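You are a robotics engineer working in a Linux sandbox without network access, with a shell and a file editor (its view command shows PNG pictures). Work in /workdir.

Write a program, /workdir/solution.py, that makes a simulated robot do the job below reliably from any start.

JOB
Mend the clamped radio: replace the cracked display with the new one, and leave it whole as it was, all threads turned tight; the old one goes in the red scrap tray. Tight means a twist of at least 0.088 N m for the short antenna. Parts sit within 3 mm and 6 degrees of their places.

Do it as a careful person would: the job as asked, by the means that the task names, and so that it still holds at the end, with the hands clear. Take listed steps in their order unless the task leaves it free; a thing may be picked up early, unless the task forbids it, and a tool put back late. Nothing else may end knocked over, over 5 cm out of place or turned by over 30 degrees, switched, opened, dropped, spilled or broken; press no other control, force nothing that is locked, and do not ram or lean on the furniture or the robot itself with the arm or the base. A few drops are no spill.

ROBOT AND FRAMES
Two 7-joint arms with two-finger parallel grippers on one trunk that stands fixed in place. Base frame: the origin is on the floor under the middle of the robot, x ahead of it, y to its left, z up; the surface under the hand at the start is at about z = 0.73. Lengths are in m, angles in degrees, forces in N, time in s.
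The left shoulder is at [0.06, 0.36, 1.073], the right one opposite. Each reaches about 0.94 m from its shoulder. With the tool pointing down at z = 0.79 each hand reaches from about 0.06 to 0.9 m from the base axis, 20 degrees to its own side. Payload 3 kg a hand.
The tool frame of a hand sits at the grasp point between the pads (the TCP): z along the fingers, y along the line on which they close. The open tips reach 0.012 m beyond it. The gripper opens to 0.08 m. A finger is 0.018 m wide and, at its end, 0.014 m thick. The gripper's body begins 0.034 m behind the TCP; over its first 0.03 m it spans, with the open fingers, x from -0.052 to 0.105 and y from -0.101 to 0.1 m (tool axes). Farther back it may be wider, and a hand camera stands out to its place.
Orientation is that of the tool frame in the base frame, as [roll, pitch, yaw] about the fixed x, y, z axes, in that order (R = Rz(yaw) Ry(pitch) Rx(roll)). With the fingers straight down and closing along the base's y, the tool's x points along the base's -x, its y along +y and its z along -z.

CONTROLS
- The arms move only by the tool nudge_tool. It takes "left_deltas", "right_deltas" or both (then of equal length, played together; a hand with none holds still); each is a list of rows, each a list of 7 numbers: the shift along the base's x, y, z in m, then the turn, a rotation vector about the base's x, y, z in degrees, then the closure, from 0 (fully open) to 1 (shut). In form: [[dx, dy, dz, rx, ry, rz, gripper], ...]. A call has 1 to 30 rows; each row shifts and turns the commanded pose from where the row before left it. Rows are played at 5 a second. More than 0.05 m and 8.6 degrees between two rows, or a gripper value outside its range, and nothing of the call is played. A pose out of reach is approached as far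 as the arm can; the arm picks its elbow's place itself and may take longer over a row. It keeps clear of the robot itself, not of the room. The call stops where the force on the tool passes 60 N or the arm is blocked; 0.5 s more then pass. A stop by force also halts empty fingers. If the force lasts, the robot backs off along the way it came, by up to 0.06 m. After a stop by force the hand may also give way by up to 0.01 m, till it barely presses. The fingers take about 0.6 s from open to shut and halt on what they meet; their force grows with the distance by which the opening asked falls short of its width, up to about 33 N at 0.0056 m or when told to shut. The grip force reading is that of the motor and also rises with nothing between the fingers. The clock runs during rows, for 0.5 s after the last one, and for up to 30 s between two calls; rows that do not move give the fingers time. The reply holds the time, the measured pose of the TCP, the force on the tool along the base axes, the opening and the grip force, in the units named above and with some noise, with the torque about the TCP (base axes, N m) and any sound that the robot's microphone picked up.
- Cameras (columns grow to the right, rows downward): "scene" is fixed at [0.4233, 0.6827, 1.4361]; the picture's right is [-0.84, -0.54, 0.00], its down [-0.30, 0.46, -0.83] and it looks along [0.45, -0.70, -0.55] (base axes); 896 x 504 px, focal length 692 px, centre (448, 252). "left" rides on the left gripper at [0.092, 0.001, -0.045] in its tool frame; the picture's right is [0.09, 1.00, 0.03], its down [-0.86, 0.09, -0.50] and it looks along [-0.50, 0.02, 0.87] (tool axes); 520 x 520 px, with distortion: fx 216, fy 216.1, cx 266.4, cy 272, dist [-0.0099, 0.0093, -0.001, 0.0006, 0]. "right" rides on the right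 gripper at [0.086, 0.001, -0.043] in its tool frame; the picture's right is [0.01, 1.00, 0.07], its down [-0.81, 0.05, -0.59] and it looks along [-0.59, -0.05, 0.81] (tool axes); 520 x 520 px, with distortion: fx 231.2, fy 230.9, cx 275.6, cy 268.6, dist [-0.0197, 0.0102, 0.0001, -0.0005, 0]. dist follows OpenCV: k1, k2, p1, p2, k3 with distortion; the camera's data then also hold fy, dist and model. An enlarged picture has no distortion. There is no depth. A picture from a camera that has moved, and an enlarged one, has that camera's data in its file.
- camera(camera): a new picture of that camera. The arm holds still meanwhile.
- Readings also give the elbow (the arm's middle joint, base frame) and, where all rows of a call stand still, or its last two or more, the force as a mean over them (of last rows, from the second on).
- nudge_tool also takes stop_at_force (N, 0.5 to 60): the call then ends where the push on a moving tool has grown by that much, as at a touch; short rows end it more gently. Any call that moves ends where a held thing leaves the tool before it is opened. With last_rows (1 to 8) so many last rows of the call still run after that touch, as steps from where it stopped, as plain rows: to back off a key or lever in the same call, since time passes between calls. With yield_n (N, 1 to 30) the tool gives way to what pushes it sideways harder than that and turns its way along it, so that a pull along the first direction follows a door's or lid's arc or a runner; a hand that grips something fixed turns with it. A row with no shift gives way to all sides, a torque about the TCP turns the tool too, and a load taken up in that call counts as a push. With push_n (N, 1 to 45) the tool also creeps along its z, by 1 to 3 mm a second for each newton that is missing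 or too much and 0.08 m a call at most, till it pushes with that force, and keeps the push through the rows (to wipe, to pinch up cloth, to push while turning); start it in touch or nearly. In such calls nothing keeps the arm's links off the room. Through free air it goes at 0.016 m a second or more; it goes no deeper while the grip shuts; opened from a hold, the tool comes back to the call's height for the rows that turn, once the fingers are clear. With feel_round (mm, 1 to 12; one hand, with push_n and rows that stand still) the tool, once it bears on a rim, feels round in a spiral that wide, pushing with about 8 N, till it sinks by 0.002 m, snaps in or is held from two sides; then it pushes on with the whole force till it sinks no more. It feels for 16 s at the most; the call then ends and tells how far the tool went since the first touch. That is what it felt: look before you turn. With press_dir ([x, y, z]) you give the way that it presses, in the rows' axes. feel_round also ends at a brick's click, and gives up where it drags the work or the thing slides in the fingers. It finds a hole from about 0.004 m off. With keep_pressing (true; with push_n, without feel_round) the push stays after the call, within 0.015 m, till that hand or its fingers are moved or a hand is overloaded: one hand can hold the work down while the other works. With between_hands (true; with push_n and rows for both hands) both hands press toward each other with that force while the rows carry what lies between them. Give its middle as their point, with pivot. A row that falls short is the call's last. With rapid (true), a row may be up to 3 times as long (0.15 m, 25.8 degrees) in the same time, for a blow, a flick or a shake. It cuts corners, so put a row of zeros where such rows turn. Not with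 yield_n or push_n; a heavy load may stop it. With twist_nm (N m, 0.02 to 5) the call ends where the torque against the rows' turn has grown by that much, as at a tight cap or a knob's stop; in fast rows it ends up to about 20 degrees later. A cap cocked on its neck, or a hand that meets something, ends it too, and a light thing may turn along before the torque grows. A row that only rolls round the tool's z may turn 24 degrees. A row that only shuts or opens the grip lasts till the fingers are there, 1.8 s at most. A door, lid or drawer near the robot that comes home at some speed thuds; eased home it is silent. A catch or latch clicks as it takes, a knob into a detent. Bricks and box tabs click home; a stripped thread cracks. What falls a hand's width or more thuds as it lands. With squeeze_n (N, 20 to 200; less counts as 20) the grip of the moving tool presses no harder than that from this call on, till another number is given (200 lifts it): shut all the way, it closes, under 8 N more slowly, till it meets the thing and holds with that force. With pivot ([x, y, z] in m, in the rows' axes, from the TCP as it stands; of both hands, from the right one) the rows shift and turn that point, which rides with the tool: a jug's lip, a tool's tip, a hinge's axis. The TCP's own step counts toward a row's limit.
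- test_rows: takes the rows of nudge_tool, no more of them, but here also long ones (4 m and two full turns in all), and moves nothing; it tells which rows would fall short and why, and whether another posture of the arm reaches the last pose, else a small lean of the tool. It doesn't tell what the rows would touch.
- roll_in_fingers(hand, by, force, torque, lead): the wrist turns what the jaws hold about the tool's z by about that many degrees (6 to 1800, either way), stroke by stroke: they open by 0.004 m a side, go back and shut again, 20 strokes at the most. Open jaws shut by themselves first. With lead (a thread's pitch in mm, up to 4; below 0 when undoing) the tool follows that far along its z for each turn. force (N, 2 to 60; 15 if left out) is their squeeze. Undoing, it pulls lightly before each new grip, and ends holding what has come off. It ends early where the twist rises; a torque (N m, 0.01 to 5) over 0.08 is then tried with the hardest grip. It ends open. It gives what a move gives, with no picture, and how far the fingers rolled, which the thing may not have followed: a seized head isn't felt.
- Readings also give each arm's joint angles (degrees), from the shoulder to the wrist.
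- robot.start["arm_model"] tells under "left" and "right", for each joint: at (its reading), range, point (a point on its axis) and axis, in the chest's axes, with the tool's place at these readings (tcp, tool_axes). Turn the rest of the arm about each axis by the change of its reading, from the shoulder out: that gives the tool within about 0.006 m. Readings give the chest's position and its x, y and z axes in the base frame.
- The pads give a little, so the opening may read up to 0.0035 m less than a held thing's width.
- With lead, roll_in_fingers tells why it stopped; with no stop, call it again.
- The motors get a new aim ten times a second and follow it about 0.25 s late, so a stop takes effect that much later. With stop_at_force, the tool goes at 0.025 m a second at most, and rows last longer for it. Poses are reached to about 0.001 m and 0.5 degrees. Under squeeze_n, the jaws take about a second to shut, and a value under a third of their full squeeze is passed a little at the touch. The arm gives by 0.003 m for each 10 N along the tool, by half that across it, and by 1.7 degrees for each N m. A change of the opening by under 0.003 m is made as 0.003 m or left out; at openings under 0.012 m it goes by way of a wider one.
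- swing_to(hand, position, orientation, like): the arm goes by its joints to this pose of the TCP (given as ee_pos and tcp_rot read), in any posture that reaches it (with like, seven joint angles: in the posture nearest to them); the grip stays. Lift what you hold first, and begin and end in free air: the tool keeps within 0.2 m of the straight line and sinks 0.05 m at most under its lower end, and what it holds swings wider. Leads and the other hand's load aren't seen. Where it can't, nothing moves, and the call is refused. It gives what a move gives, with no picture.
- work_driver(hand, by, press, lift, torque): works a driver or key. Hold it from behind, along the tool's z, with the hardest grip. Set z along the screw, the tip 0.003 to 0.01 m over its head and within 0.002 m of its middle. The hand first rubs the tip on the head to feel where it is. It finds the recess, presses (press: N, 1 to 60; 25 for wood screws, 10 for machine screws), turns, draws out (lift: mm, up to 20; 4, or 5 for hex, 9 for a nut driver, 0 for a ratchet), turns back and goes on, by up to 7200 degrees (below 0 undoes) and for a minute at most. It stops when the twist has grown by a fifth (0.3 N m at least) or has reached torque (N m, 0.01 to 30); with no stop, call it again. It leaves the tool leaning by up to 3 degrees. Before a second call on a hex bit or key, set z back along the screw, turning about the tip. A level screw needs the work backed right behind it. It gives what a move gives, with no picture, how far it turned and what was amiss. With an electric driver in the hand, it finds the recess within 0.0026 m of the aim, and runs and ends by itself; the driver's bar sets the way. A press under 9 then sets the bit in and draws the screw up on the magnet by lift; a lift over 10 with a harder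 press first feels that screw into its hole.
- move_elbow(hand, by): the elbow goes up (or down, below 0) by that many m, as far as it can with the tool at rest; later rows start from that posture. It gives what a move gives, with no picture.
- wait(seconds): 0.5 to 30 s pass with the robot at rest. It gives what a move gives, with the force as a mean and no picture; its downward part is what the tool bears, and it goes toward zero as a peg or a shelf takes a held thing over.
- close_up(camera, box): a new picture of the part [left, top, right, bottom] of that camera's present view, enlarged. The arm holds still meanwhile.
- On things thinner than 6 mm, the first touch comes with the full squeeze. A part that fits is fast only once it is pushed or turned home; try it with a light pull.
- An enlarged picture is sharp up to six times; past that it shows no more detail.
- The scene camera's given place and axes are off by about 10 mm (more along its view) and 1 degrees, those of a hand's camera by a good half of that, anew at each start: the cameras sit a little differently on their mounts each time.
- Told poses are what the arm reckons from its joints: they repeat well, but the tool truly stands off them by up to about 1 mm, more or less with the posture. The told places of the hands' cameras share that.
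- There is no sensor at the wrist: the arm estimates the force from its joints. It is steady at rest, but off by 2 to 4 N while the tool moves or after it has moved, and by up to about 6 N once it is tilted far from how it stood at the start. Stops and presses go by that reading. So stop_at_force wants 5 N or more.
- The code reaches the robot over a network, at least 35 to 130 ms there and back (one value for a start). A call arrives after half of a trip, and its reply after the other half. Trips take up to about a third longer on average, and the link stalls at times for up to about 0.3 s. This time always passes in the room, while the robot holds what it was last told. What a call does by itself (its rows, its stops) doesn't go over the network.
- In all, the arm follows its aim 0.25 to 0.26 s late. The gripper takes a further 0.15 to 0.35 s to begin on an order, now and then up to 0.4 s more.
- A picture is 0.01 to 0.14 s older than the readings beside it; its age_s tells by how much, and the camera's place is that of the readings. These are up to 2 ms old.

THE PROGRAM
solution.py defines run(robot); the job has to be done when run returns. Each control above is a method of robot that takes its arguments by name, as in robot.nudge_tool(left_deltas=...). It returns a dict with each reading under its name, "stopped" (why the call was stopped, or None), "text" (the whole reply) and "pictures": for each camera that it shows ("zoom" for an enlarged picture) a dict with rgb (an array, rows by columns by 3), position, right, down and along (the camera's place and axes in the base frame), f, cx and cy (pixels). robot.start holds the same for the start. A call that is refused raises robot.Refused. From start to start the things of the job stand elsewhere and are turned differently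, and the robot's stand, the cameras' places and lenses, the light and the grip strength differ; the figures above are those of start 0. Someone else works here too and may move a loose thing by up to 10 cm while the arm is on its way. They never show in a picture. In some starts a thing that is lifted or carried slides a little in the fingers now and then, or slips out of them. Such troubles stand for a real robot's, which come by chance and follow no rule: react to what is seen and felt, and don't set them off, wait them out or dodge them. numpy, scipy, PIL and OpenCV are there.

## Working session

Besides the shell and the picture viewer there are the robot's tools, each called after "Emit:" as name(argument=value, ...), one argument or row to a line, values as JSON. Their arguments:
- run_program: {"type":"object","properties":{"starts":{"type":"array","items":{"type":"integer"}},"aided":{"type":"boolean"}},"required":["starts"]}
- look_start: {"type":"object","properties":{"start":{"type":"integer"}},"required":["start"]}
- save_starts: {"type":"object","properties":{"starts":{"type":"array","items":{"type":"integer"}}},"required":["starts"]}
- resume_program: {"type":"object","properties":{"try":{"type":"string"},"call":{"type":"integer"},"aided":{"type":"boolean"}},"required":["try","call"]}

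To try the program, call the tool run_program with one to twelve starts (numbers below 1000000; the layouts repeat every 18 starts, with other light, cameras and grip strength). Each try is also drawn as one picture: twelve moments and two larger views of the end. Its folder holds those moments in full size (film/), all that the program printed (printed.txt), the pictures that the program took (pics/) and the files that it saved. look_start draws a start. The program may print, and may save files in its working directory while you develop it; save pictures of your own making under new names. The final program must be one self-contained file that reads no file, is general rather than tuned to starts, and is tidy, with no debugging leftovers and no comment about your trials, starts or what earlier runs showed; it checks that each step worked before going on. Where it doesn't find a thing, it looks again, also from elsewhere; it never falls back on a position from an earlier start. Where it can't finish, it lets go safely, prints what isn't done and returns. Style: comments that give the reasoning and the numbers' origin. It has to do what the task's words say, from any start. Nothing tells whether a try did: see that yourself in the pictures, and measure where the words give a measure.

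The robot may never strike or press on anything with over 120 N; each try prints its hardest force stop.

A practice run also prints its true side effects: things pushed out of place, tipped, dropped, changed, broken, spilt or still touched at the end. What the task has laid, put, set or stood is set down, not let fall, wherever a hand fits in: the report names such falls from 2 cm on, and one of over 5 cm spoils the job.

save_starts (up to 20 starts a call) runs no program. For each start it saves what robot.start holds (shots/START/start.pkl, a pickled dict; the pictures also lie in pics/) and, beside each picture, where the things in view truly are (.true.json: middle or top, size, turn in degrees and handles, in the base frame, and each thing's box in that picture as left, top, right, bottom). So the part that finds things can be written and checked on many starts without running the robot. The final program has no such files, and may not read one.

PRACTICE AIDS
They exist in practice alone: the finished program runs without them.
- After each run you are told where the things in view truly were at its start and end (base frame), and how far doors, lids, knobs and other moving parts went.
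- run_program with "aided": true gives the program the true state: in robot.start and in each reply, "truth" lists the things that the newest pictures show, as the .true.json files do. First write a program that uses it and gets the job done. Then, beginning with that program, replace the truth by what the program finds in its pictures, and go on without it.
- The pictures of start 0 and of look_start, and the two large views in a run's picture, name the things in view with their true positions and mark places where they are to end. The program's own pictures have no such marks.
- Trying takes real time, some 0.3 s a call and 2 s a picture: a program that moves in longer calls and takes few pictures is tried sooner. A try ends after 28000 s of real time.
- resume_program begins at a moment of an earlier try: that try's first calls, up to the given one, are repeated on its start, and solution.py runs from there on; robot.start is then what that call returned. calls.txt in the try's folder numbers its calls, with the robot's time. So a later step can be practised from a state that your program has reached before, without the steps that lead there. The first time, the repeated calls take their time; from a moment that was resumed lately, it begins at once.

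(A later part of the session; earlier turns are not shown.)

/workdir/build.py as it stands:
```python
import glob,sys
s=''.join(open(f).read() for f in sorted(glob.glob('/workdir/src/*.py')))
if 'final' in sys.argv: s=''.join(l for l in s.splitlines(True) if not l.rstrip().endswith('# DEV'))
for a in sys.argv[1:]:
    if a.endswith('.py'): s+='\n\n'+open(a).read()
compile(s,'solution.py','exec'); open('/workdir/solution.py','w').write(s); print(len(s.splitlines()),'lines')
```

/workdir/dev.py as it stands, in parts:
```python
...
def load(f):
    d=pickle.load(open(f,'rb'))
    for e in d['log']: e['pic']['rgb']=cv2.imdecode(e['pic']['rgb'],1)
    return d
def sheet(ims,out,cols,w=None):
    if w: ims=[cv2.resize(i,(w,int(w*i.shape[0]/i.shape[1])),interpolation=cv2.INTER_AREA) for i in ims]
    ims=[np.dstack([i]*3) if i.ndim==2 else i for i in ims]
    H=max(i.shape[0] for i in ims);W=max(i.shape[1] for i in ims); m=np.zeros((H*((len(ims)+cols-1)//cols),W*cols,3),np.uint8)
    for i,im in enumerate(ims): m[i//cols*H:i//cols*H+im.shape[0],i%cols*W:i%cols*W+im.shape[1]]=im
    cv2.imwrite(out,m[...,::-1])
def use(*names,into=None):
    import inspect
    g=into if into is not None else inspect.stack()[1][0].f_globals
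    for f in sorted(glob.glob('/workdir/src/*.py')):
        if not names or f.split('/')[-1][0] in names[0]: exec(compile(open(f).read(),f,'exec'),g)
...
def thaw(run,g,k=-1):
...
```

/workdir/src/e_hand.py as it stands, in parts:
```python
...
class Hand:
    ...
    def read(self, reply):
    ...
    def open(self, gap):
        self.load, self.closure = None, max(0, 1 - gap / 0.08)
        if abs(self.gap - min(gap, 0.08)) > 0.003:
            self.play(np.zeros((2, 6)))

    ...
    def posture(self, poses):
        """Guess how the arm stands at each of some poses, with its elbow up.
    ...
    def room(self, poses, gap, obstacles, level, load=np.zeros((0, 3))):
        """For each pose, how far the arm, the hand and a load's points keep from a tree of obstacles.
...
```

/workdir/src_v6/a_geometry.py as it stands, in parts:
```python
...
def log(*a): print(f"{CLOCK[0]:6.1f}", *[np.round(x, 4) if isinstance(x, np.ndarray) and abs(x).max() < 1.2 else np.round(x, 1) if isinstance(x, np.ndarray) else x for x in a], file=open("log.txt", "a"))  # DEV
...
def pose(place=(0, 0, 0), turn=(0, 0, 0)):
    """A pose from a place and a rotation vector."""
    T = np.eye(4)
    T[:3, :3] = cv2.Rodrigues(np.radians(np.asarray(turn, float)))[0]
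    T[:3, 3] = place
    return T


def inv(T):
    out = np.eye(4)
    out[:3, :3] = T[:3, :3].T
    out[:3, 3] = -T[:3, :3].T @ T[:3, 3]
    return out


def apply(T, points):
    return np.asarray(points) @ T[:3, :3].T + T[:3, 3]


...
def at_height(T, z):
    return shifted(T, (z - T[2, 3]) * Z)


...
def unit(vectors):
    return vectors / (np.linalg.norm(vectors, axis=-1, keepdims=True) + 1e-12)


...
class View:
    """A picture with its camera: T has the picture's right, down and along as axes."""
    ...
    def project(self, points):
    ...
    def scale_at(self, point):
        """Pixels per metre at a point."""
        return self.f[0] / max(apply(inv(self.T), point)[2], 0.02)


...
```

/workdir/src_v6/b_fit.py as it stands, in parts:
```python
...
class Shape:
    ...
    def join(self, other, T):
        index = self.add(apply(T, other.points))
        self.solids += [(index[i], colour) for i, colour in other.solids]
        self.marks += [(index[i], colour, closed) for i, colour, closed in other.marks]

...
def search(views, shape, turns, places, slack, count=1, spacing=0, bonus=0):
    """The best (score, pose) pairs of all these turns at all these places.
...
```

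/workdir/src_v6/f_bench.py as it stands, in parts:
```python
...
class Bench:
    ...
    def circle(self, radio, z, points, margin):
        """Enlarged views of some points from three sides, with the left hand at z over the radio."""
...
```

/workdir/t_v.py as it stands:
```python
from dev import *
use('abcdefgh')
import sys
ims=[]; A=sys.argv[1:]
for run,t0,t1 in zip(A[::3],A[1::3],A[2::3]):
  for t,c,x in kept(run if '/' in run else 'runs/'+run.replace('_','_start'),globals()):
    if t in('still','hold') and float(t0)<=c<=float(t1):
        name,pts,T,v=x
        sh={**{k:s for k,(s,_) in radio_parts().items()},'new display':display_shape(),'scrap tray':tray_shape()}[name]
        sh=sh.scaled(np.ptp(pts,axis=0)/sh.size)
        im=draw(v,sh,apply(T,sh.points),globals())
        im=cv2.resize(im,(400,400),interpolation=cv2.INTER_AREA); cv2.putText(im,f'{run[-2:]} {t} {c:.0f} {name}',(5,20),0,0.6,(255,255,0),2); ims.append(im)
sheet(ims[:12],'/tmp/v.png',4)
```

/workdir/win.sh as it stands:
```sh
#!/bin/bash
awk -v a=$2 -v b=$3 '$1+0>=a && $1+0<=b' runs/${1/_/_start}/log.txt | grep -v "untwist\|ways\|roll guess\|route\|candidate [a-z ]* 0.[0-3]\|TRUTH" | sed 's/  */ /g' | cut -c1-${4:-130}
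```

View /tmp/v.png

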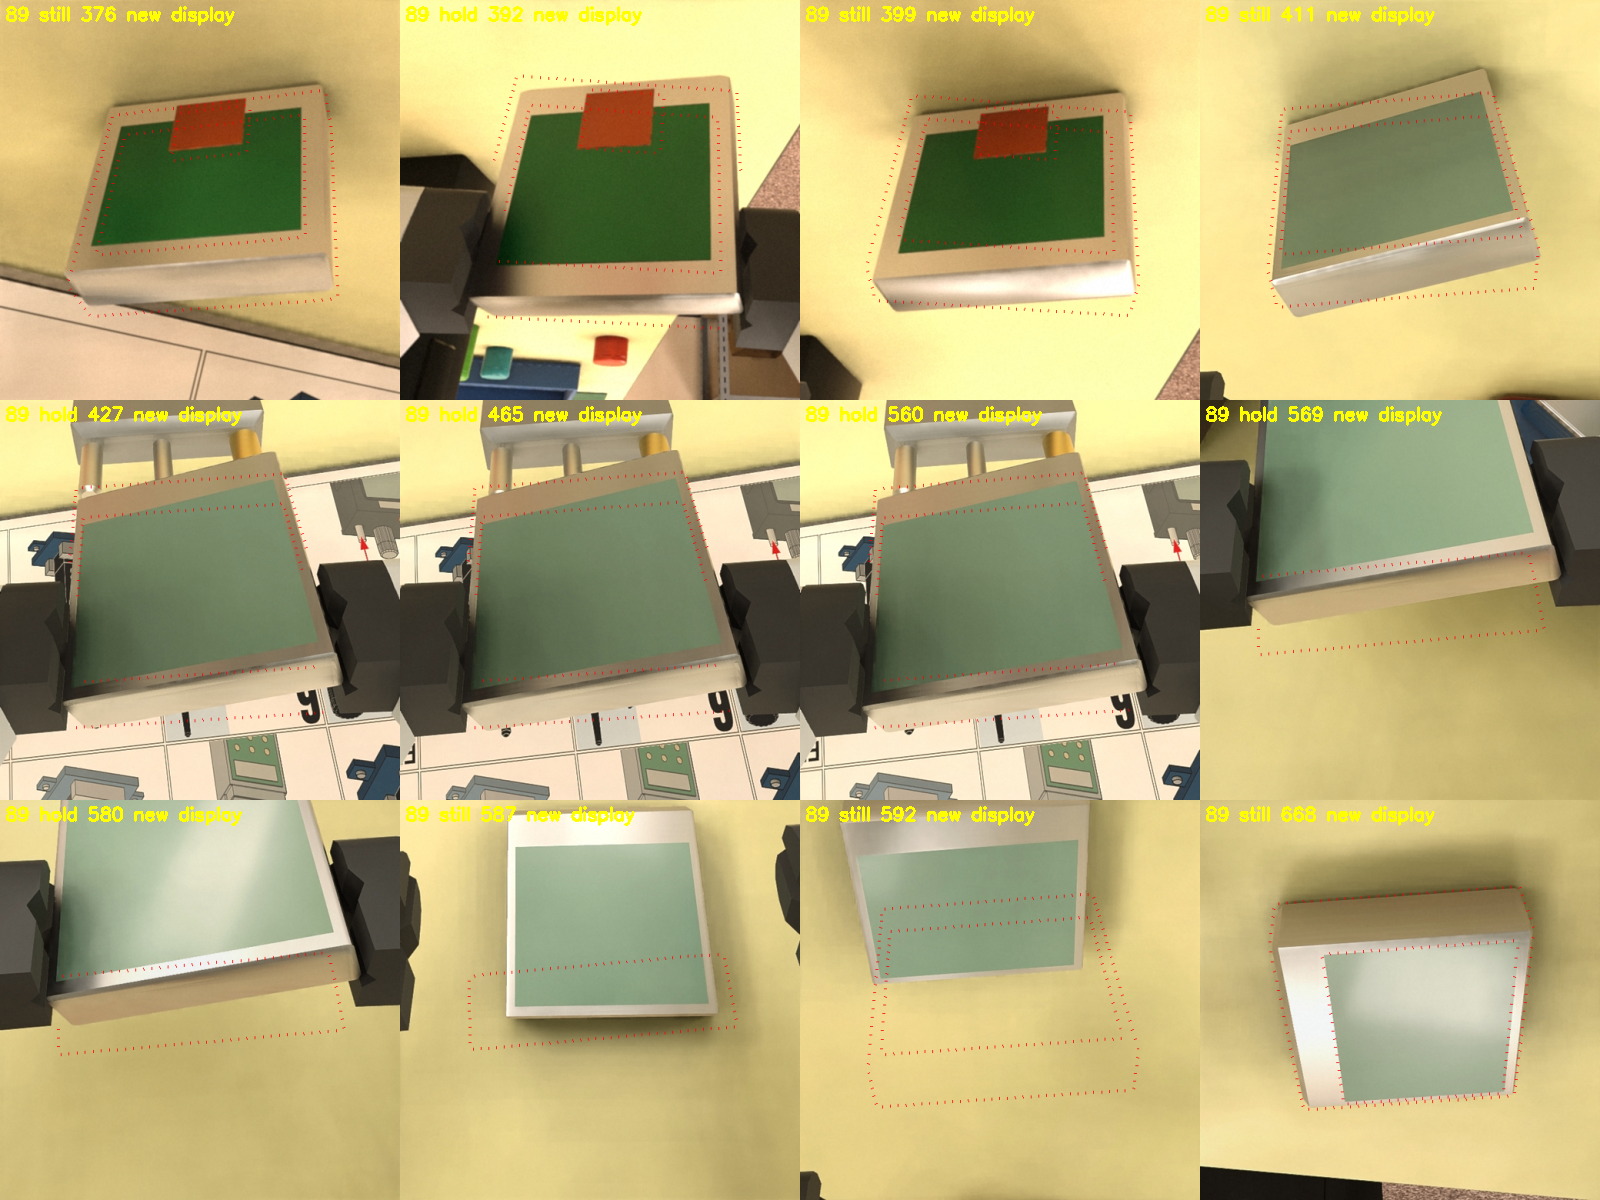

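```bash
cd /workdir && export OMP_NUM_THREADS=1 && cat t_r.py; ls runs/035_start89 runs/035_start89/film | head -40; ./win.sh 035_84 480 1050 120 | grep -v candidate | awk 'NR<32 || NR>88'; ls shots | head -30
```

```text
from dev import *
use('abcdefgh'); G=globals()
ims=[]
for run,t,name in (('26',1560,'channel knob'),('26',1900,'volume knob')):
    B=thaw('runs/033_start'+run,G,t); part=B.parts[name]; obs=B.obstacles(part)
    place=part.middle.copy(); place[2]=part.points[:,2].min()+0.015
    keys=grid(range(0,360,15),range(-60,31,10)); poses=np.array([tool_pose(place,y,t) for y,t in keys])@pose(-0.007*Z)
    for h in B.hands:
        room=h.room(poses,0.032,obs,B.level); ease=h.posture(poses)[0]
        for k in np.argsort(-np.where(ease>0,room,-9))[:3]:
            per={t.name:round(float(h.room(poses[k][None],0.032,cKDTree(apply(t.T,t.skin)),B.level)[0])*1000) for t in B.things if t.T is not None and t is not part and h.room(poses[k][None],0.032,cKDTree(apply(t.T,t.skin)),B.level)[0]<0.02}
            print(name,h.side,keys[k],round(room[k]*1000,1),round(ease[k],2),per,h.room(poses[k][None],0.032,cKDTree(B.table.clutter),B.level)*1000)
    ims.append(plan_view(B,900))
sheet(ims,'/tmp/v.png',2)
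runs/035_start89:
calls.txt
film
film.png
keep.pkl
log.txt
pics
printed.txt
solution.py

runs/035_start89/film:
00_0s.png
01_23s.png
02_53s.png
03_118s.png
04_217s.png
05_271s.png
06_337s.png
07_417s.png
08_513s.png
09_671s.png
10_839s.png
11_1045s.png
 485.3 hold channel knob 0.84 [ 0.6185 0.0472 -0.0955] [-0. -0. -0.]
 490.1 slide channel knob [0. 0.] [ 0.4 -0.2 1.1]
 501.6 !! snap stopped in row 19 (left hand): the force on the tool changed by as much as was asked; the [0.7597 0.0772 
 501.6 press channel knob 48 0.7 2.5
 502.6 still channel knob 0.92 [-0.2057 0.8862 0. ] 0.0
 502.6 ===== fit the volume knob
 502.6 pick volume knob left [0.7806 0.2298 0.7001] [ -0. 0. -105.]
 506.9 still volume knob 0.89 [0.2053 1.1922 0. ] 0.0
 514.5 close volume knob 0.0181 0.0184 1
 518.1 !! None stopped in row 8 (left hand): the held thing left the tool; the commanded pose is now the [0.7772 0.1977 
 518.1 RECOVER the volume knob is not where it should be
 553.2 locate volume knob 0.75 [0.7095 0.3503 0.6953]
 559.7 plan volume knob 28 12.9
 559.7 pick volume knob left [0.7172 0.3496 0.7013] [ 20. -2. -95.]
 567.5 still volume knob 0.96 [-0.0578 1.0121 0. ] 0.2
 575.9 close volume knob 0.016 0.0156 1
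 577.1 plan volume knob 14 10.6
 577.1 placing volume knob left [0.73 0.24 0.7012] [-14. 14. 45.]
 585.0 hold volume knob 0.92 [ 1. -0. -1.4] [ 0. -0. 0.]
 589.8 set down volume knob 1.6
 592.3 still volume knob 0.93 [2. 0.2 0. ] 0.7
 597.4 plan volume knob 458 4.2
 597.4 pick volume knob left [0.7294 0.2397 0.7013] [-14. -14. -45.]
 604.0 still volume knob 0.62 [0.8 1.4 0. ] 0.6
 611.4 close volume knob 0.0175 0.0184 1
 612.7 plan volume knob 19 3.9
 612.7 placing volume knob left [0.6357 0.1457 0.6988] [ 35. -35. -135.]
 621.0 hold volume knob 0.46 [-1.6 -0.1 1. ] [-0. -0. 0.]
 625.7 set down volume knob 1.6
 628.2 still volume knob 0.74 [ 1.5 -2.6 0. ] 0.0
 628.2 pick volume knob left [0.641 0.147 0.7001] [ -0. 0. -45.]
 894.5 slide volume knob [3.2 0. ] [ 3.3 -0.2 10.7]
 899.0 slide volume knob [2.3 0.8] [ 2.2 1.2 11.1]
 903.6 slide volume knob [3.1 0.8] [ 3. 1. 11.]
 908.0 slide volume knob [1.4 0.8] [ 0.9 0.5 10.8]
 912.6 slide volume knob [2.8 1.6] [ 2.1 1.4 10.9]
 917.2 slide volume knob [1.8 1.5] [ 1.4 1.5 10.6]
 921.8 slide volume knob [0.8 1.4] [ 0.4 1.7 10. ]
 926.3 slide volume knob [0. 1.6] [0. 1.6 9.9]
 930.8 slide volume knob [0.4 0.7] [-0.4 0.7 10.1]
 935.5 slide volume knob [-0.4 0.7] [-0.2 0.1 10.1]
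 940.1 slide volume knob [-0.8 1.4] [-1.1 1.6 9.7]
 942.2 RECOVER the volume knob does not go on
 942.2 plan volume knob 16 0.1
 942.2 placing volume knob left [0.7757 0.2387 0.6978] [ 0. -0. -165.]
 947.1 hold volume knob 0.59 [-17.6 -0. 5.6] [ 0. 0. -0.]
 951.9 set down volume knob 2.2
 954.4 still volume knob 0.91 [-3.8 -0.8 0. ] 0.0
 954.4 pick volume knob left [0.7761 0.2385 0.7001] [ 0. -0. -165.]
 956.3 still volume knob 0.9 [-0.043 -0.0583 0. ] 0.0
 963.9 close volume knob 0.0173 0.0184 1
 973.1 hold volume knob 0.68 [ 1.1363 -0.0208 -0.5166] [ 0. -0. 0.]
 977.2 slide volume knob [0. 0.] [ 0.2 -0.3 12. ]
 981.7 slide volume knob [ 0.4 -0.7] [ 0.6 -0.5 12.1]
 986.3 slide volume knob [0.8 0. ] [ 0.8 0.3 11.5]
 990.6 slide volume knob [0.4 0.7] [ 0.7 0.6 11.5]
 995.1 slide volume knob [1.4 0.8] [ 1.9 1. 12. ]
 999.6 slide volume knob [1.6 0. ] [ 1.6 0.2 11.8]
1004.2 slide volume knob [-0.4 0.7] [-0.4 0.6 10.6]
1006.3 hold volume knob 0.81 [-2. 0. 0.6] [-0. 0. -0.]
1011.2 slide volume knob [0. 0.] [0. 0.2 1.5]
1022.5 !! snap stopped in row 18 (left hand): the force on the tool changed by as much as was asked; the [0.7635 0.0578 
1022.5 press volume knob 48 1.0 3.6
1023.5 still volume knob 0.69 [-0.2791 0.8151 0. ] 0.0
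1023.5 ===== fit the antenna
1023.5 pick antenna left [0.6083 0.2716 0.7478] [ -0. 0. -60.]
1028.2 still antenna 0.87 [-0.4097 0.2814 0. ] 0.0
1037.0 close antenna 0.0141 0.017 1
1046.1 hold antenna 0.54 [ 2.8 -0.1 -0.5] [-0. 0. -0.]
0
1
10
11
12
13
14
15
16
17
18
19
2
20
21
22
23
24
25
26
27
28
29
3
30
31
32
33
34
35
```

```bash
cd /workdir && export OMP_NUM_THREADS=1 && ./win.sh 035_84 628 900 120 | grep -v "slide" ; ./win.sh 035_84 628 700 120 | grep slide; python t_v.py 035_84 620 1010
```

```text
 628.2 still volume knob 0.74 [ 1.5 -2.6 0. ] 0.0
 628.2 pick volume knob left [0.641 0.147 0.7001] [ -0. 0. -45.]
 635.0 still volume knob 0.91 [-1.2 0.5 0. ] 0.0
 642.6 close volume knob 0.0175 0.0184 1
 651.0 hold volume knob 0.68 [ 2.8 -0. -1.2] [ 0. -0. 0.]
 684.6 hold volume knob 0.67 [ 0.502 -0.0562 -0.3139] [ 0. -0. 0.]
 772.4 hold volume knob 0.66 [ 1.2 -0.1 -0.6] [ 0. -0. 0.]
 655.1 slide volume knob [0. 0.] [-0. -0.3 12.5]
 659.7 slide volume knob [-0.4 -0.7] [-0. -1.2 12.6]
 664.3 slide volume knob [ 0.4 -0.7] [-0. -1.3 12.5]
 668.8 slide volume knob [-0.8 0. ] [-0.6 -0.5 12.4]
 673.5 slide volume knob [-1.4 -0.8] [-0.8 -0.8 12.3]
 678.1 slide volume knob [-0.8 -1.4] [-0.5 -2. 12.5]
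 682.7 slide volume knob [-0. -1.6] [ 0.6 -1.3 12.3]
 688.7 slide volume knob [0. 0.] [ 0.5 -0.1 12.6]
 693.3 slide volume knob [0.8 0. ] [ 1.3 -0.4 12.5]
 697.9 slide volume knob [ 1.4 -0.8] [ 1.4 -0.8 12.5]
```

View /tmp/v.png

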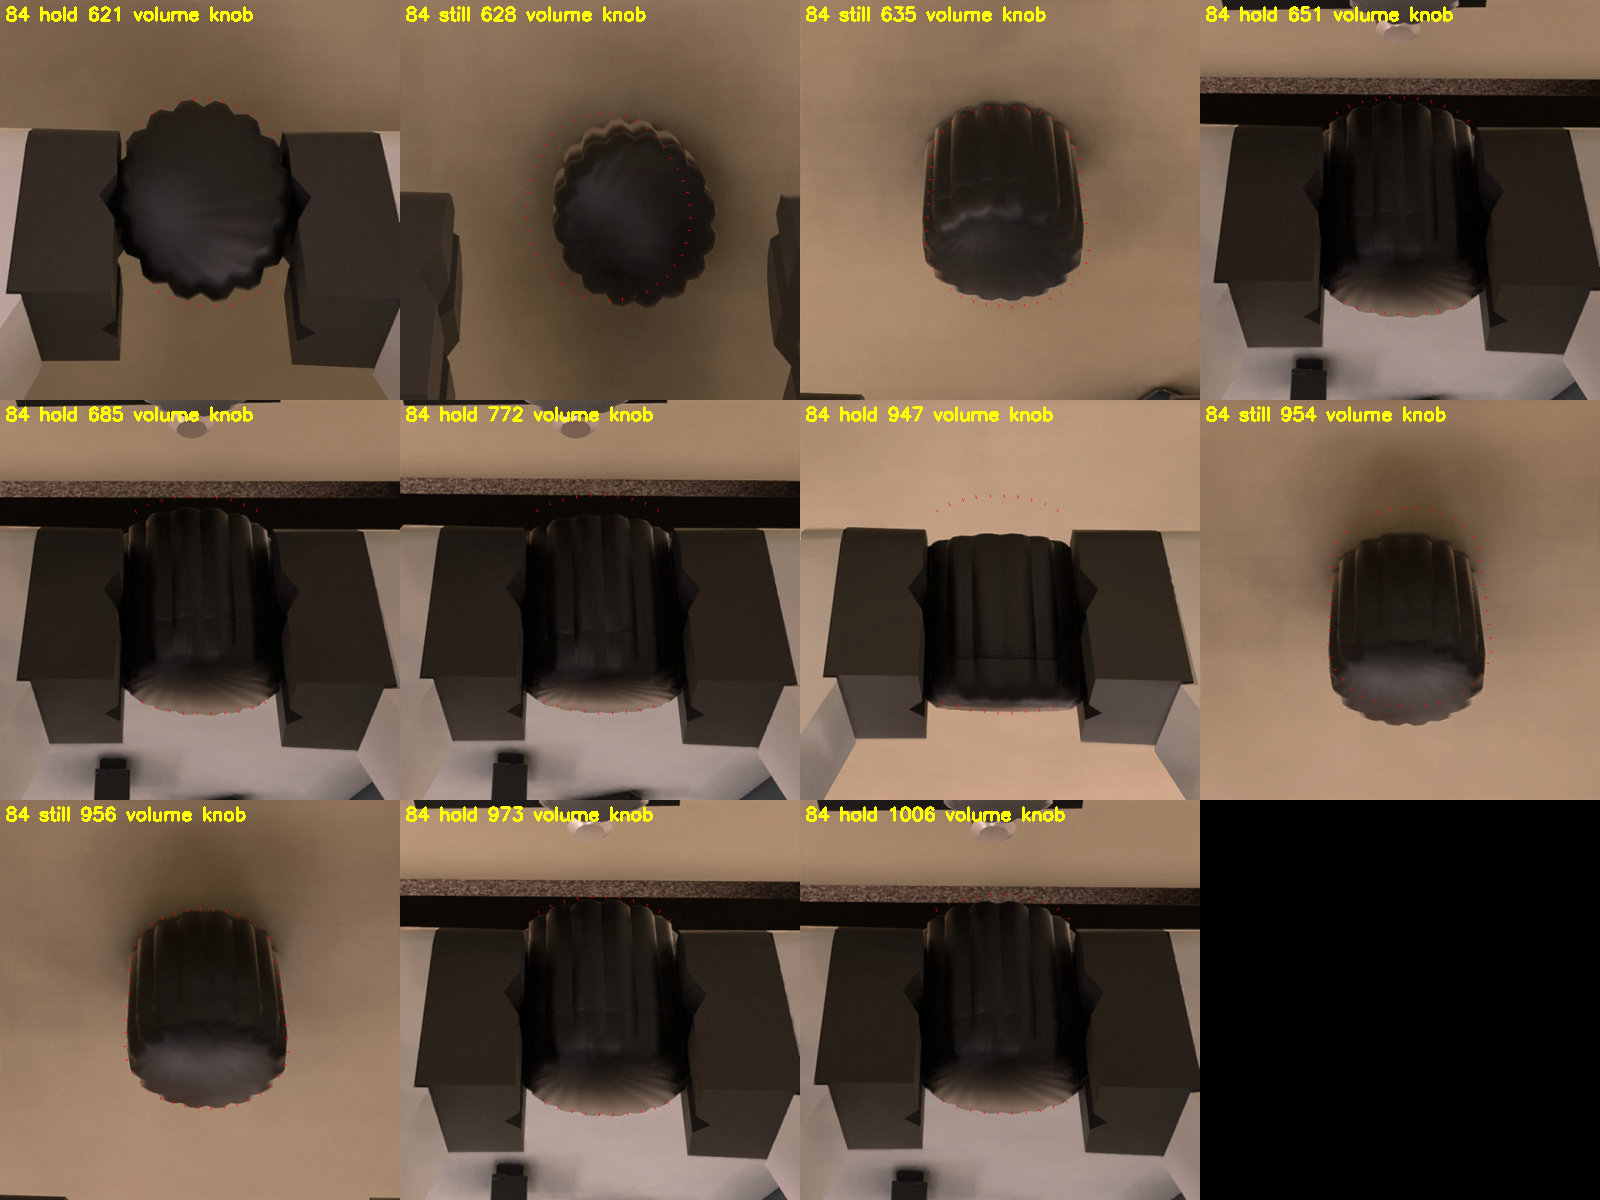

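```bash
cd /workdir && cat > t_k.py <<'E'
import re,glob,numpy as np
np.set_printoptions(precision=2,suppress=True,linewidth=200)
num=lambda s:np.array([float(x) for x in s.split()])
rows=[]
for d in sorted(glob.glob('runs/03[0-9]_start*')):
    L=open(d+'/log.txt').read().splitlines()
    yaw=[float(m[1]) for l in L if (m:=re.search(r'radio [\d.]+ \[[^\]]*\] (-?[\d.]+) ',l))]
    if not yaw: continue
    for k in ('volume knob','channel knob'):
        ev=[]
        for l in L:
            if m:=re.search(rf'hold {k} ([\d.]+) \[([^\]]*)\]',l): ev.append(('h',float(m[1]),num(m[2])))
            elif m:=re.search(rf'slide {k} \[[^\]]*\] \[([^\]]*)\]',l): ev.append(('s',num(m[1])))
            elif f'close {k}' in l: ev.append(('c',))
        kinds=''.join(e[0] for e in ev)
        if not re.match(r'chhchs+',kinds): continue
        n=len(re.match(r'chhch(s+)',kinds)[1]); r=ev[4+n][1]
        if r[2]>5.5: print('fail',d,k,ev[1][1:],ev[2][1:],ev[4][1:]); continue
        a=np.radians(yaw[-1]+90); rx=r[0]*np.cos(a)+r[1]*np.sin(a); ry=r[0]*np.sin(a)-r[1]*np.cos(a)
        h=[ev[i][2]*(ev[i][1]>0.65) for i in (1,2,4)]
        rows.append([k[0]=='v',n,rx,ry,h[0][0],h[0][2],h[1][0],h[1][2],h[2][0],h[2][2],ev[1][1],ev[2][1],ev[4][1]])
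R=np.array(rows); print(len(R),np.bincount(R[:,1].astype(int)))
for v in (0,1):
    Q=R[R[:,0]==v]; y=Q[:,4]-Q[:,8]+Q[:,2]
    print('vol' if v else 'chan',len(Q),'mean',Q[:,1:].mean(0),'\n sd',Q[:,1:].std(0))
    ac=lambda i:0.485*Q[:,i]+0.874*Q[:,i+1]
    for nm,e in (('now',Q[:,4]-Q[:,8]),('dead',Q[:,4]+Q[:,6]),('across',(ac(4)-ac(8))/0.485),('half',(2*Q[:,4]+Q[:,6]-Q[:,8])/2)):
        print(' ',nm,(y-e).mean().round(2),(y-e).std().round(2))
print(R[R[:,1]>2])
E
python t_k.py
```

```text
fail runs/032_start82 channel knob (1.0, array([-0.49,  0.03,  0.56])) (1.0, array([-0.01,  0.07,  0.02])) (0.83, array([0.81, 0.07, 0.27]))
47 [ 0 37  4  0  3  3]
chan 24 mean [ 1.33 -0.13  0.18  0.09  0.68  0.1   0.03  0.1   0.08  0.9   0.91  0.88] 
 sd [0.99 0.23 0.19 0.49 0.76 0.25 0.4  0.41 0.3  0.06 0.06 0.06]
  now -0.13 0.23
  dead -0.33 0.51
  across -1.21 1.11
  half -0.23 0.33
vol 23 mean [ 1.74 -0.09  0.12  0.44  0.62  0.02  0.    0.16  0.14  0.85  0.82  0.87] 
 sd [1.33 0.42 0.2  0.69 0.67 0.18 0.14 0.41 0.35 0.06 0.13 0.07]
  now -0.09 0.42
  dead -0.27 0.32
  across -0.95 1.04
  half -0.18 0.3
[[ 0.    4.    0.    0.    0.72 -0.29  0.1   1.4   0.21  0.14  0.87  0.87  0.83]
 [ 1.    4.   -0.14 -0.39  0.12  1.08  0.03 -0.28  0.07  1.09  0.74  1.    0.7 ]
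 [ 1.    5.    0.17 -0.14  0.12  1.1  -0.    0.    0.29 -0.18  0.91  0.65  0.84]
 [ 1.    5.    0.3  -0.2   1.    1.8  -0.03  0.04  0.4   0.3   0.94  0.87  0.83]
 [ 1.    4.    1.31  0.28 -0.7   1.5   0.53 -0.15  0.97 -0.25  0.79  0.91  0.74]
 [ 0.    5.   -0.19  0.05  0.    1.2  -0.19  0.07  0.21  0.12  0.83  0.91  0.83]]
```

```bash
cd /workdir && export OMP_NUM_THREADS=1 && cat > t_q.py <<'E'
from dev import *
use('abcdefgh'); G=globals()
S=pickle.load(open('shots/0/start.pkl','rb'))
def chain(side,q):
    m=S['arm_model'][side]; T=np.eye(4); out=[]
    for a,p,ax,v in zip(m['at'],m['point'],m['axis'],q):
        out.append((apply(T,p)+S['chest position'],T[:3,:3]@ax))
        T=T@pose(p,np.array(ax)*(v-a))@pose(-np.array(p))
    return out,apply(T,m['tcp'])+S['chest position'],T[:3,:3]@np.array(m['tool_axes']).T
B=thaw('runs/035_start89',G,703.5); part=B.parts['new display']; h=B.right
J,tcp,R=chain('right',[46.6,45.2,-1.7,104.7,-55.1,62.1,-33.0])
for j in J: print(*j)
print(tcp,B.level,B.radio[:3,3]); T=pose(tcp); T[:3,:3]=R; print(R)
print(h.posture(T[None])[2][0][1::3])
for z in (0.77,0.757,0.737,0.709):
  A=at_height(T,z)
  print(z,{t.name:round(float(h.room(A[None],0.08,cKDTree(apply(t.T,t.skin)),B.level)[0])*1000) for t in B.things if t.T is not None and h.room(A[None],0.08,cKDTree(apply(t.T,t.skin)),B.level)[0]<0.08},h.room(A[None],0.08,cKDTree(B.table.clutter),B.level))
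for t in B.things: print(t.name,t.T is not None and t.middle)
E
python t_q.py
```

```text
[ 0.0601 -0.3599  1.073 ] [0. 0. 1.]
[ 0.0601 -0.3599  1.073 ] [-0.7265  0.6871  0.    ]
[ 0.2141 -0.197   1.2957] [0.4875 0.5156 0.7047]
[ 0.2559 -0.1564  1.2371] [-0.7119  0.702  -0.021 ]
[0.4456 0.0273 0.9464] [ 0.3653  0.3445 -0.8649]
[0.4456 0.0273 0.9464] [-0.8993 -0.1096 -0.4235]
[0.5052 0.0214 0.8214] [ 0.3836 -0.6629 -0.643 ]
[ 0.5436 -0.0448  0.7571] 0.6934 [ 0.6521 -0.0106  0.6934]
[[ 0.3134 -0.8687  0.3836]
 [-0.5615 -0.4953 -0.6629]
 [ 0.7658 -0.0077 -0.643 ]]
[[ 0.4461  0.0272  0.9466]
 [ 0.4214  0.0024  1.0072]
 [ 0.3967 -0.0225  1.0678]
 [ 0.3721 -0.0474  1.1284]]
0.77 {'scrap tray': 72, 'chassis': 18, 'housing': 19, 'new display': 64} [0.056]
0.757 {'scrap tray': 64, 'chassis': 18, 'housing': 16, 'new display': 51} [0.0467]
0.737 {'scrap tray': 54, 'chassis': 18, 'housing': 16, 'new display': 33} [0.0351]
0.709 {'scrap tray': 51, 'chassis': 13, 'housing': 16, 'new display': 14} [0.0225]
scrap tray [ 0.5383 -0.1818  0.7044]
leaflet [ 0.9379 -0.0441  0.829 ]
chassis [ 0.6603 -0.0111  0.7773]
antenna [0.5701 0.2107 0.737 ]
volume knob [0.6907 0.1699 0.7016]
channel knob [0.7211 0.1096 0.7032]
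housing [0.5695 0.1204 0.7545]
cracked display [ 0.5357 -0.1826  0.7171]
new display [ 0.5506 -0.0596  0.699 ]
```

```bash
cd /workdir && export OMP_NUM_THREADS=1 && cat >> t_q.py <<'E'
print('---')
for z in (0.757,0.74,0.709):
  A=at_height(T,z)
  for n in ('housing','chassis'):
    t=B.parts[n]; P=apply(inv(A),apply(t.T,t.skin)); D=np.linalg.norm(P[:,None]-h.BODY[:,:3],axis=2)-h.BODY[:,3]; i,j=np.unravel_index(D.argmin(),D.shape)
    print(z,n,P[i]*1000,h.BODY[j]*1000,D.min())
print(apply(inv(T),J[4][0])*1000)
E
python t_q.py | sed -n '/---/,$p'; grep -n "still housing\|set down housing" runs/035_start89/log.txt
```

```text
---
0.757 housing [ -29.5616  -95.4689 -122.32  ] [  0. -84. -95.  26.] 0.01585458929949118
0.757 chassis [  20.2471 -111.878   -30.6733] [  0. -84. -58.  26.] 0.017975882037480417
0.74 housing [ -25.3202  -95.5114 -125.8812] [  0. -84. -95.  26.] 0.01556052453076565
0.74 chassis [  19.989  -111.8755  -30.4566] [  0. -84. -58.  26.] 0.017991358967096003
0.709 housing [ -27.9124  -95.4854 -123.7047] [  0. -84. -95.  26.] 0.015653085158561366
0.709 chassis [  -7.5363 -111.0275  -30.5735] [  0. -84. -58.  26.] 0.013236426193473063
[  73.8115   47.9017 -207.0932]
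65: 320.9 set down housing 0.4
66: 323.5 still housing 0.89 [0.2324 0.2175 0.    ] 0.3
205: 810.7 still housing 0.9 [0.5 3.4 0. ] 2.0
211: 843.8 still housing 0.7 [-0.0198 -0.2692  0.    ] 0.0
```

```bash
cd /workdir && cat > solution.py <<'E'
import numpy as np
def run(robot):
    r=robot.start
    print(r["right_ee_pos"], r["right_tcp_rot"], r["right_joint angles"])
    z=r["right_ee_pos"][2]
    r=robot.nudge_tool(right_deltas=[[0,0,(0.82-z)/5,0,0,0,0.33]]*5+[[0,0,0,0,0,0,0.33]])
    print(r["right_ee_pos"], r["right_tcp_rot"], r["right_joint angles"])
    r=robot.nudge_tool(right_deltas=[[0,0,-0.004,0,0,0,0.33]]*21, stop_at_force=10)
    print(r["text"][:900])
    robot.camera(camera="scene")
    p=robot.camera(camera="scene")["pictures"]["scene"]
    d=np.array([0.54,0.05,0.82])-p["position"]; u=p["cx"]+p["f"]*d@p["right"]/(d@p["along"]); v=p["cy"]+p["f"]*d@p["down"]/(d@p["along"])
    robot.close_up(camera="scene",box=[int(u-110),int(max(v-110,0)),int(min(u+110,895)),int(min(v+110,503))])
E
```

```text
(no output)
```

Emit:
resume_program(
  try="035_start89",
  call=454,
)

```text
start 89: the program ran to its end; ended at 721 s after 5 calls; force stops 0; side effects: the hand isn't clear of mend housing; picture: runs/036_start89/film.png
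truly, at the start (base frame, m): new display middle [0.784, -0.168, 0.713], turned 126.0 degrees; radio housing middle [0.652, -0.011, 0.789], turned -94.0 degrees; channel knob middle [0.658, -0.013, 0.861], turned -94.0 degrees; volume knob middle [0.657, -0.032, 0.859], turned -94.0 degrees; short antenna middle [0.66, 0.009, 0.894], turned -94.0 degrees; cracked display middle [0.644, -0.01, 0.819], turned -94.0 degrees; red scrap tray top [0.535, -0.182, 0.697], turned -107.0 degrees; swab tube middle [0.65, 0.348, 0.725], turned -130.0 degrees; air blower middle [0.778, 0.304, 0.742], turned -111.0 degrees; antenna holder middle [0.784, 0.19, 0.705], turned -144.0 degrees; brush cap middle [0.61, 0.402, 0.711], turned 133.0 degrees; dusting brush middle [0.689, 0.443, 0.73], turned -58.0 degrees
truly, at the end (base frame, m): new display middle [0.551, -0.06, 0.698], turned 30.0 degrees; radio housing middle [0.57, 0.121, 0.754], turned -165.0 degrees; channel knob middle [0.72, 0.109, 0.703], turned -90.0 degrees; volume knob middle [0.69, 0.17, 0.701], turned -135.0 degrees; short antenna middle [0.57, 0.21, 0.737], turned 120.0 degrees; cracked display middle [0.536, -0.183, 0.717], turned -150.0 degrees; red scrap tray top [0.535, -0.182, 0.697], turned -107.0 degrees; scrap tray middle [0.535, -0.182, 0.705], turned -107.0 degrees; display holder middle [0.755, -0.251, 0.701], turned 175.0 degrees; tube cap middle [0.489, 0.43, 0.702], turned 98.0 degrees; bottle cap middle [0.596, 0.497, 0.705], turned 49.0 degrees; antenna holder middle [0.784, 0.19, 0.705], turned -144.0 degrees; brush cap middle [0.61, 0.402, 0.711], turned 133.0 degrees; cleaning caddy middle [0.652, 0.631, 0.705], turned -98.0 degrees; dusting brush middle [0.689, 0.443, 0.73], turned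 -58.0 degrees; leaflet middle [0.951, -0.039, 0.83], turned -87.0 degrees
[0.5428, -0.0452, 1.0001] [-179.7, -50.0, -60.3] [47.4, 18.1, -0.6, 110.0, -48.6, 77.0, -50.5]
[0.5428, -0.0457, 0.8195] [-179.7, -50.0, -60.4] [46.5, 37.0, -1.2, 108.5, -53.6, 65.1, -37.0]
time_s: 720.3
left_ee_pos: [0.4498, 0.5579, 1.0]
left_tcp_rot: [179.7, 19.9, 180.0]
left_wrist_force: [0.3, -1.9, 0.4]
left_moment: [0.3, 0.03, 0.02]
left_finger_gap: 0.051
left_grasp_force: 0.1
left_joint angles: [2.8, -23.2, -34.0, 157.3, -6.8, 24.9, -25.2]
left_elbow: [0.0011, 0.409, 1.39]
right_ee_pos: [0.5433, -0.0458, 0.7527]
right_tcp_rot: [-177.8, -48.5, -61.9]
right_wrist_force: [-1.2, 1.5, 2.2]
right_moment: [0.23, 0.17, 0.26]
right_finger_gap: 0.0539
right_grasp_force: 0.0
right_joint angles: [46.1, 45.0, -1.7, 105.6, -55.6, 59.9, -31.9]
right_elbow: [0.2569, -0.1588, 1.238]
right joints allow a turn about the tool's z of: [210.0, -180.0]
chest position: [0.0001, -0.0003, 1.0727]
chest axes: [[1.0, 0.0, 0.0001], [0.0, 1.0, 0.0002], [-0.0001, -0.0002, 1.0]]
stopped in row 19 (right hand): the force on the tool changed by as much as was asked; the commanded pose now lies on the
```

```bash
cd /workdir && python build.py && ls runs/036_start89/pics | tail -6; cp $(ls runs/036_start89/pics/*zoom*.png | tail -1) /tmp/v.png
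```

```text
1953 lines
497_scene.json
497_scene.png
498_scene.json
498_scene.png
499_zoom.json
499_zoom.png
```

View /tmp/v.png

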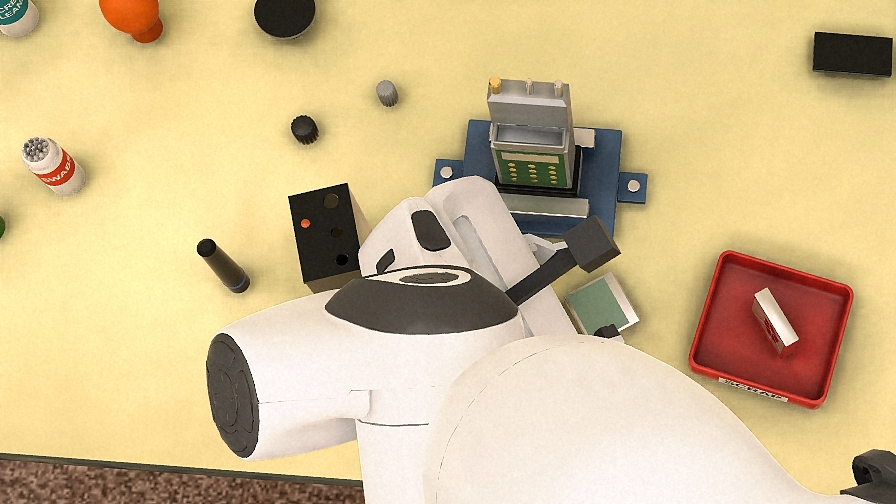

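```bash
cd /workdir && export OMP_NUM_THREADS=1 && cat > t_b.py <<'E'
from dev import *
use('abcdefgh'); G=globals()
ims={'left':[],'right':[]}
for f in sorted(glob.glob('shots/*/start.pkl')):
    S=pickle.load(open(f,'rb')); v=View(S['pictures']['scene'])
    for side in ims:
        T=pose(S[side+'_ee_pos'],Rotation.from_euler('xyz',S[side+'_tcp_rot'],degrees=True).as_rotvec(degrees=True))
        c=v.project(apply(T,[(0,0,-0.11)]))[0]; r=int(0.15*v.scale_at(T[:3,3]))
        if (c>r*0.5).all() and (c<v.size-r*0.5).all():
            im=v.rgb.copy()
            for b in Hand.BODY:
                p=apply(T,b[:3]); cv2.circle(im,tuple(v.project([p])[0].astype(int).tolist()),int(b[3]*v.scale_at(p)),(255,0,0) if b[1]==0.055 else (0,0,255),1)
            im=np.pad(im,((r,r),(r,r),(0,0))); x,y=c.astype(int)
            im=cv2.resize(im[y:y+2*r,x:x+2*r],(400,400)); cv2.putText(im,side+f.split('/')[1],(5,20),0,.6,(255,0,0),2)
            ims[side].append((abs(unit(T[:3,3]-v.T[:3,3])[0]),im))
print({k:len(x) for k,x in ims.items()})
sheet([im for k in ims for _,im in sorted(ims[k],key=lambda e:-e[0])[:4]],'/tmp/v.png',4)
E
python t_b.py
```

```text
{'left': 13, 'right': 15}
```

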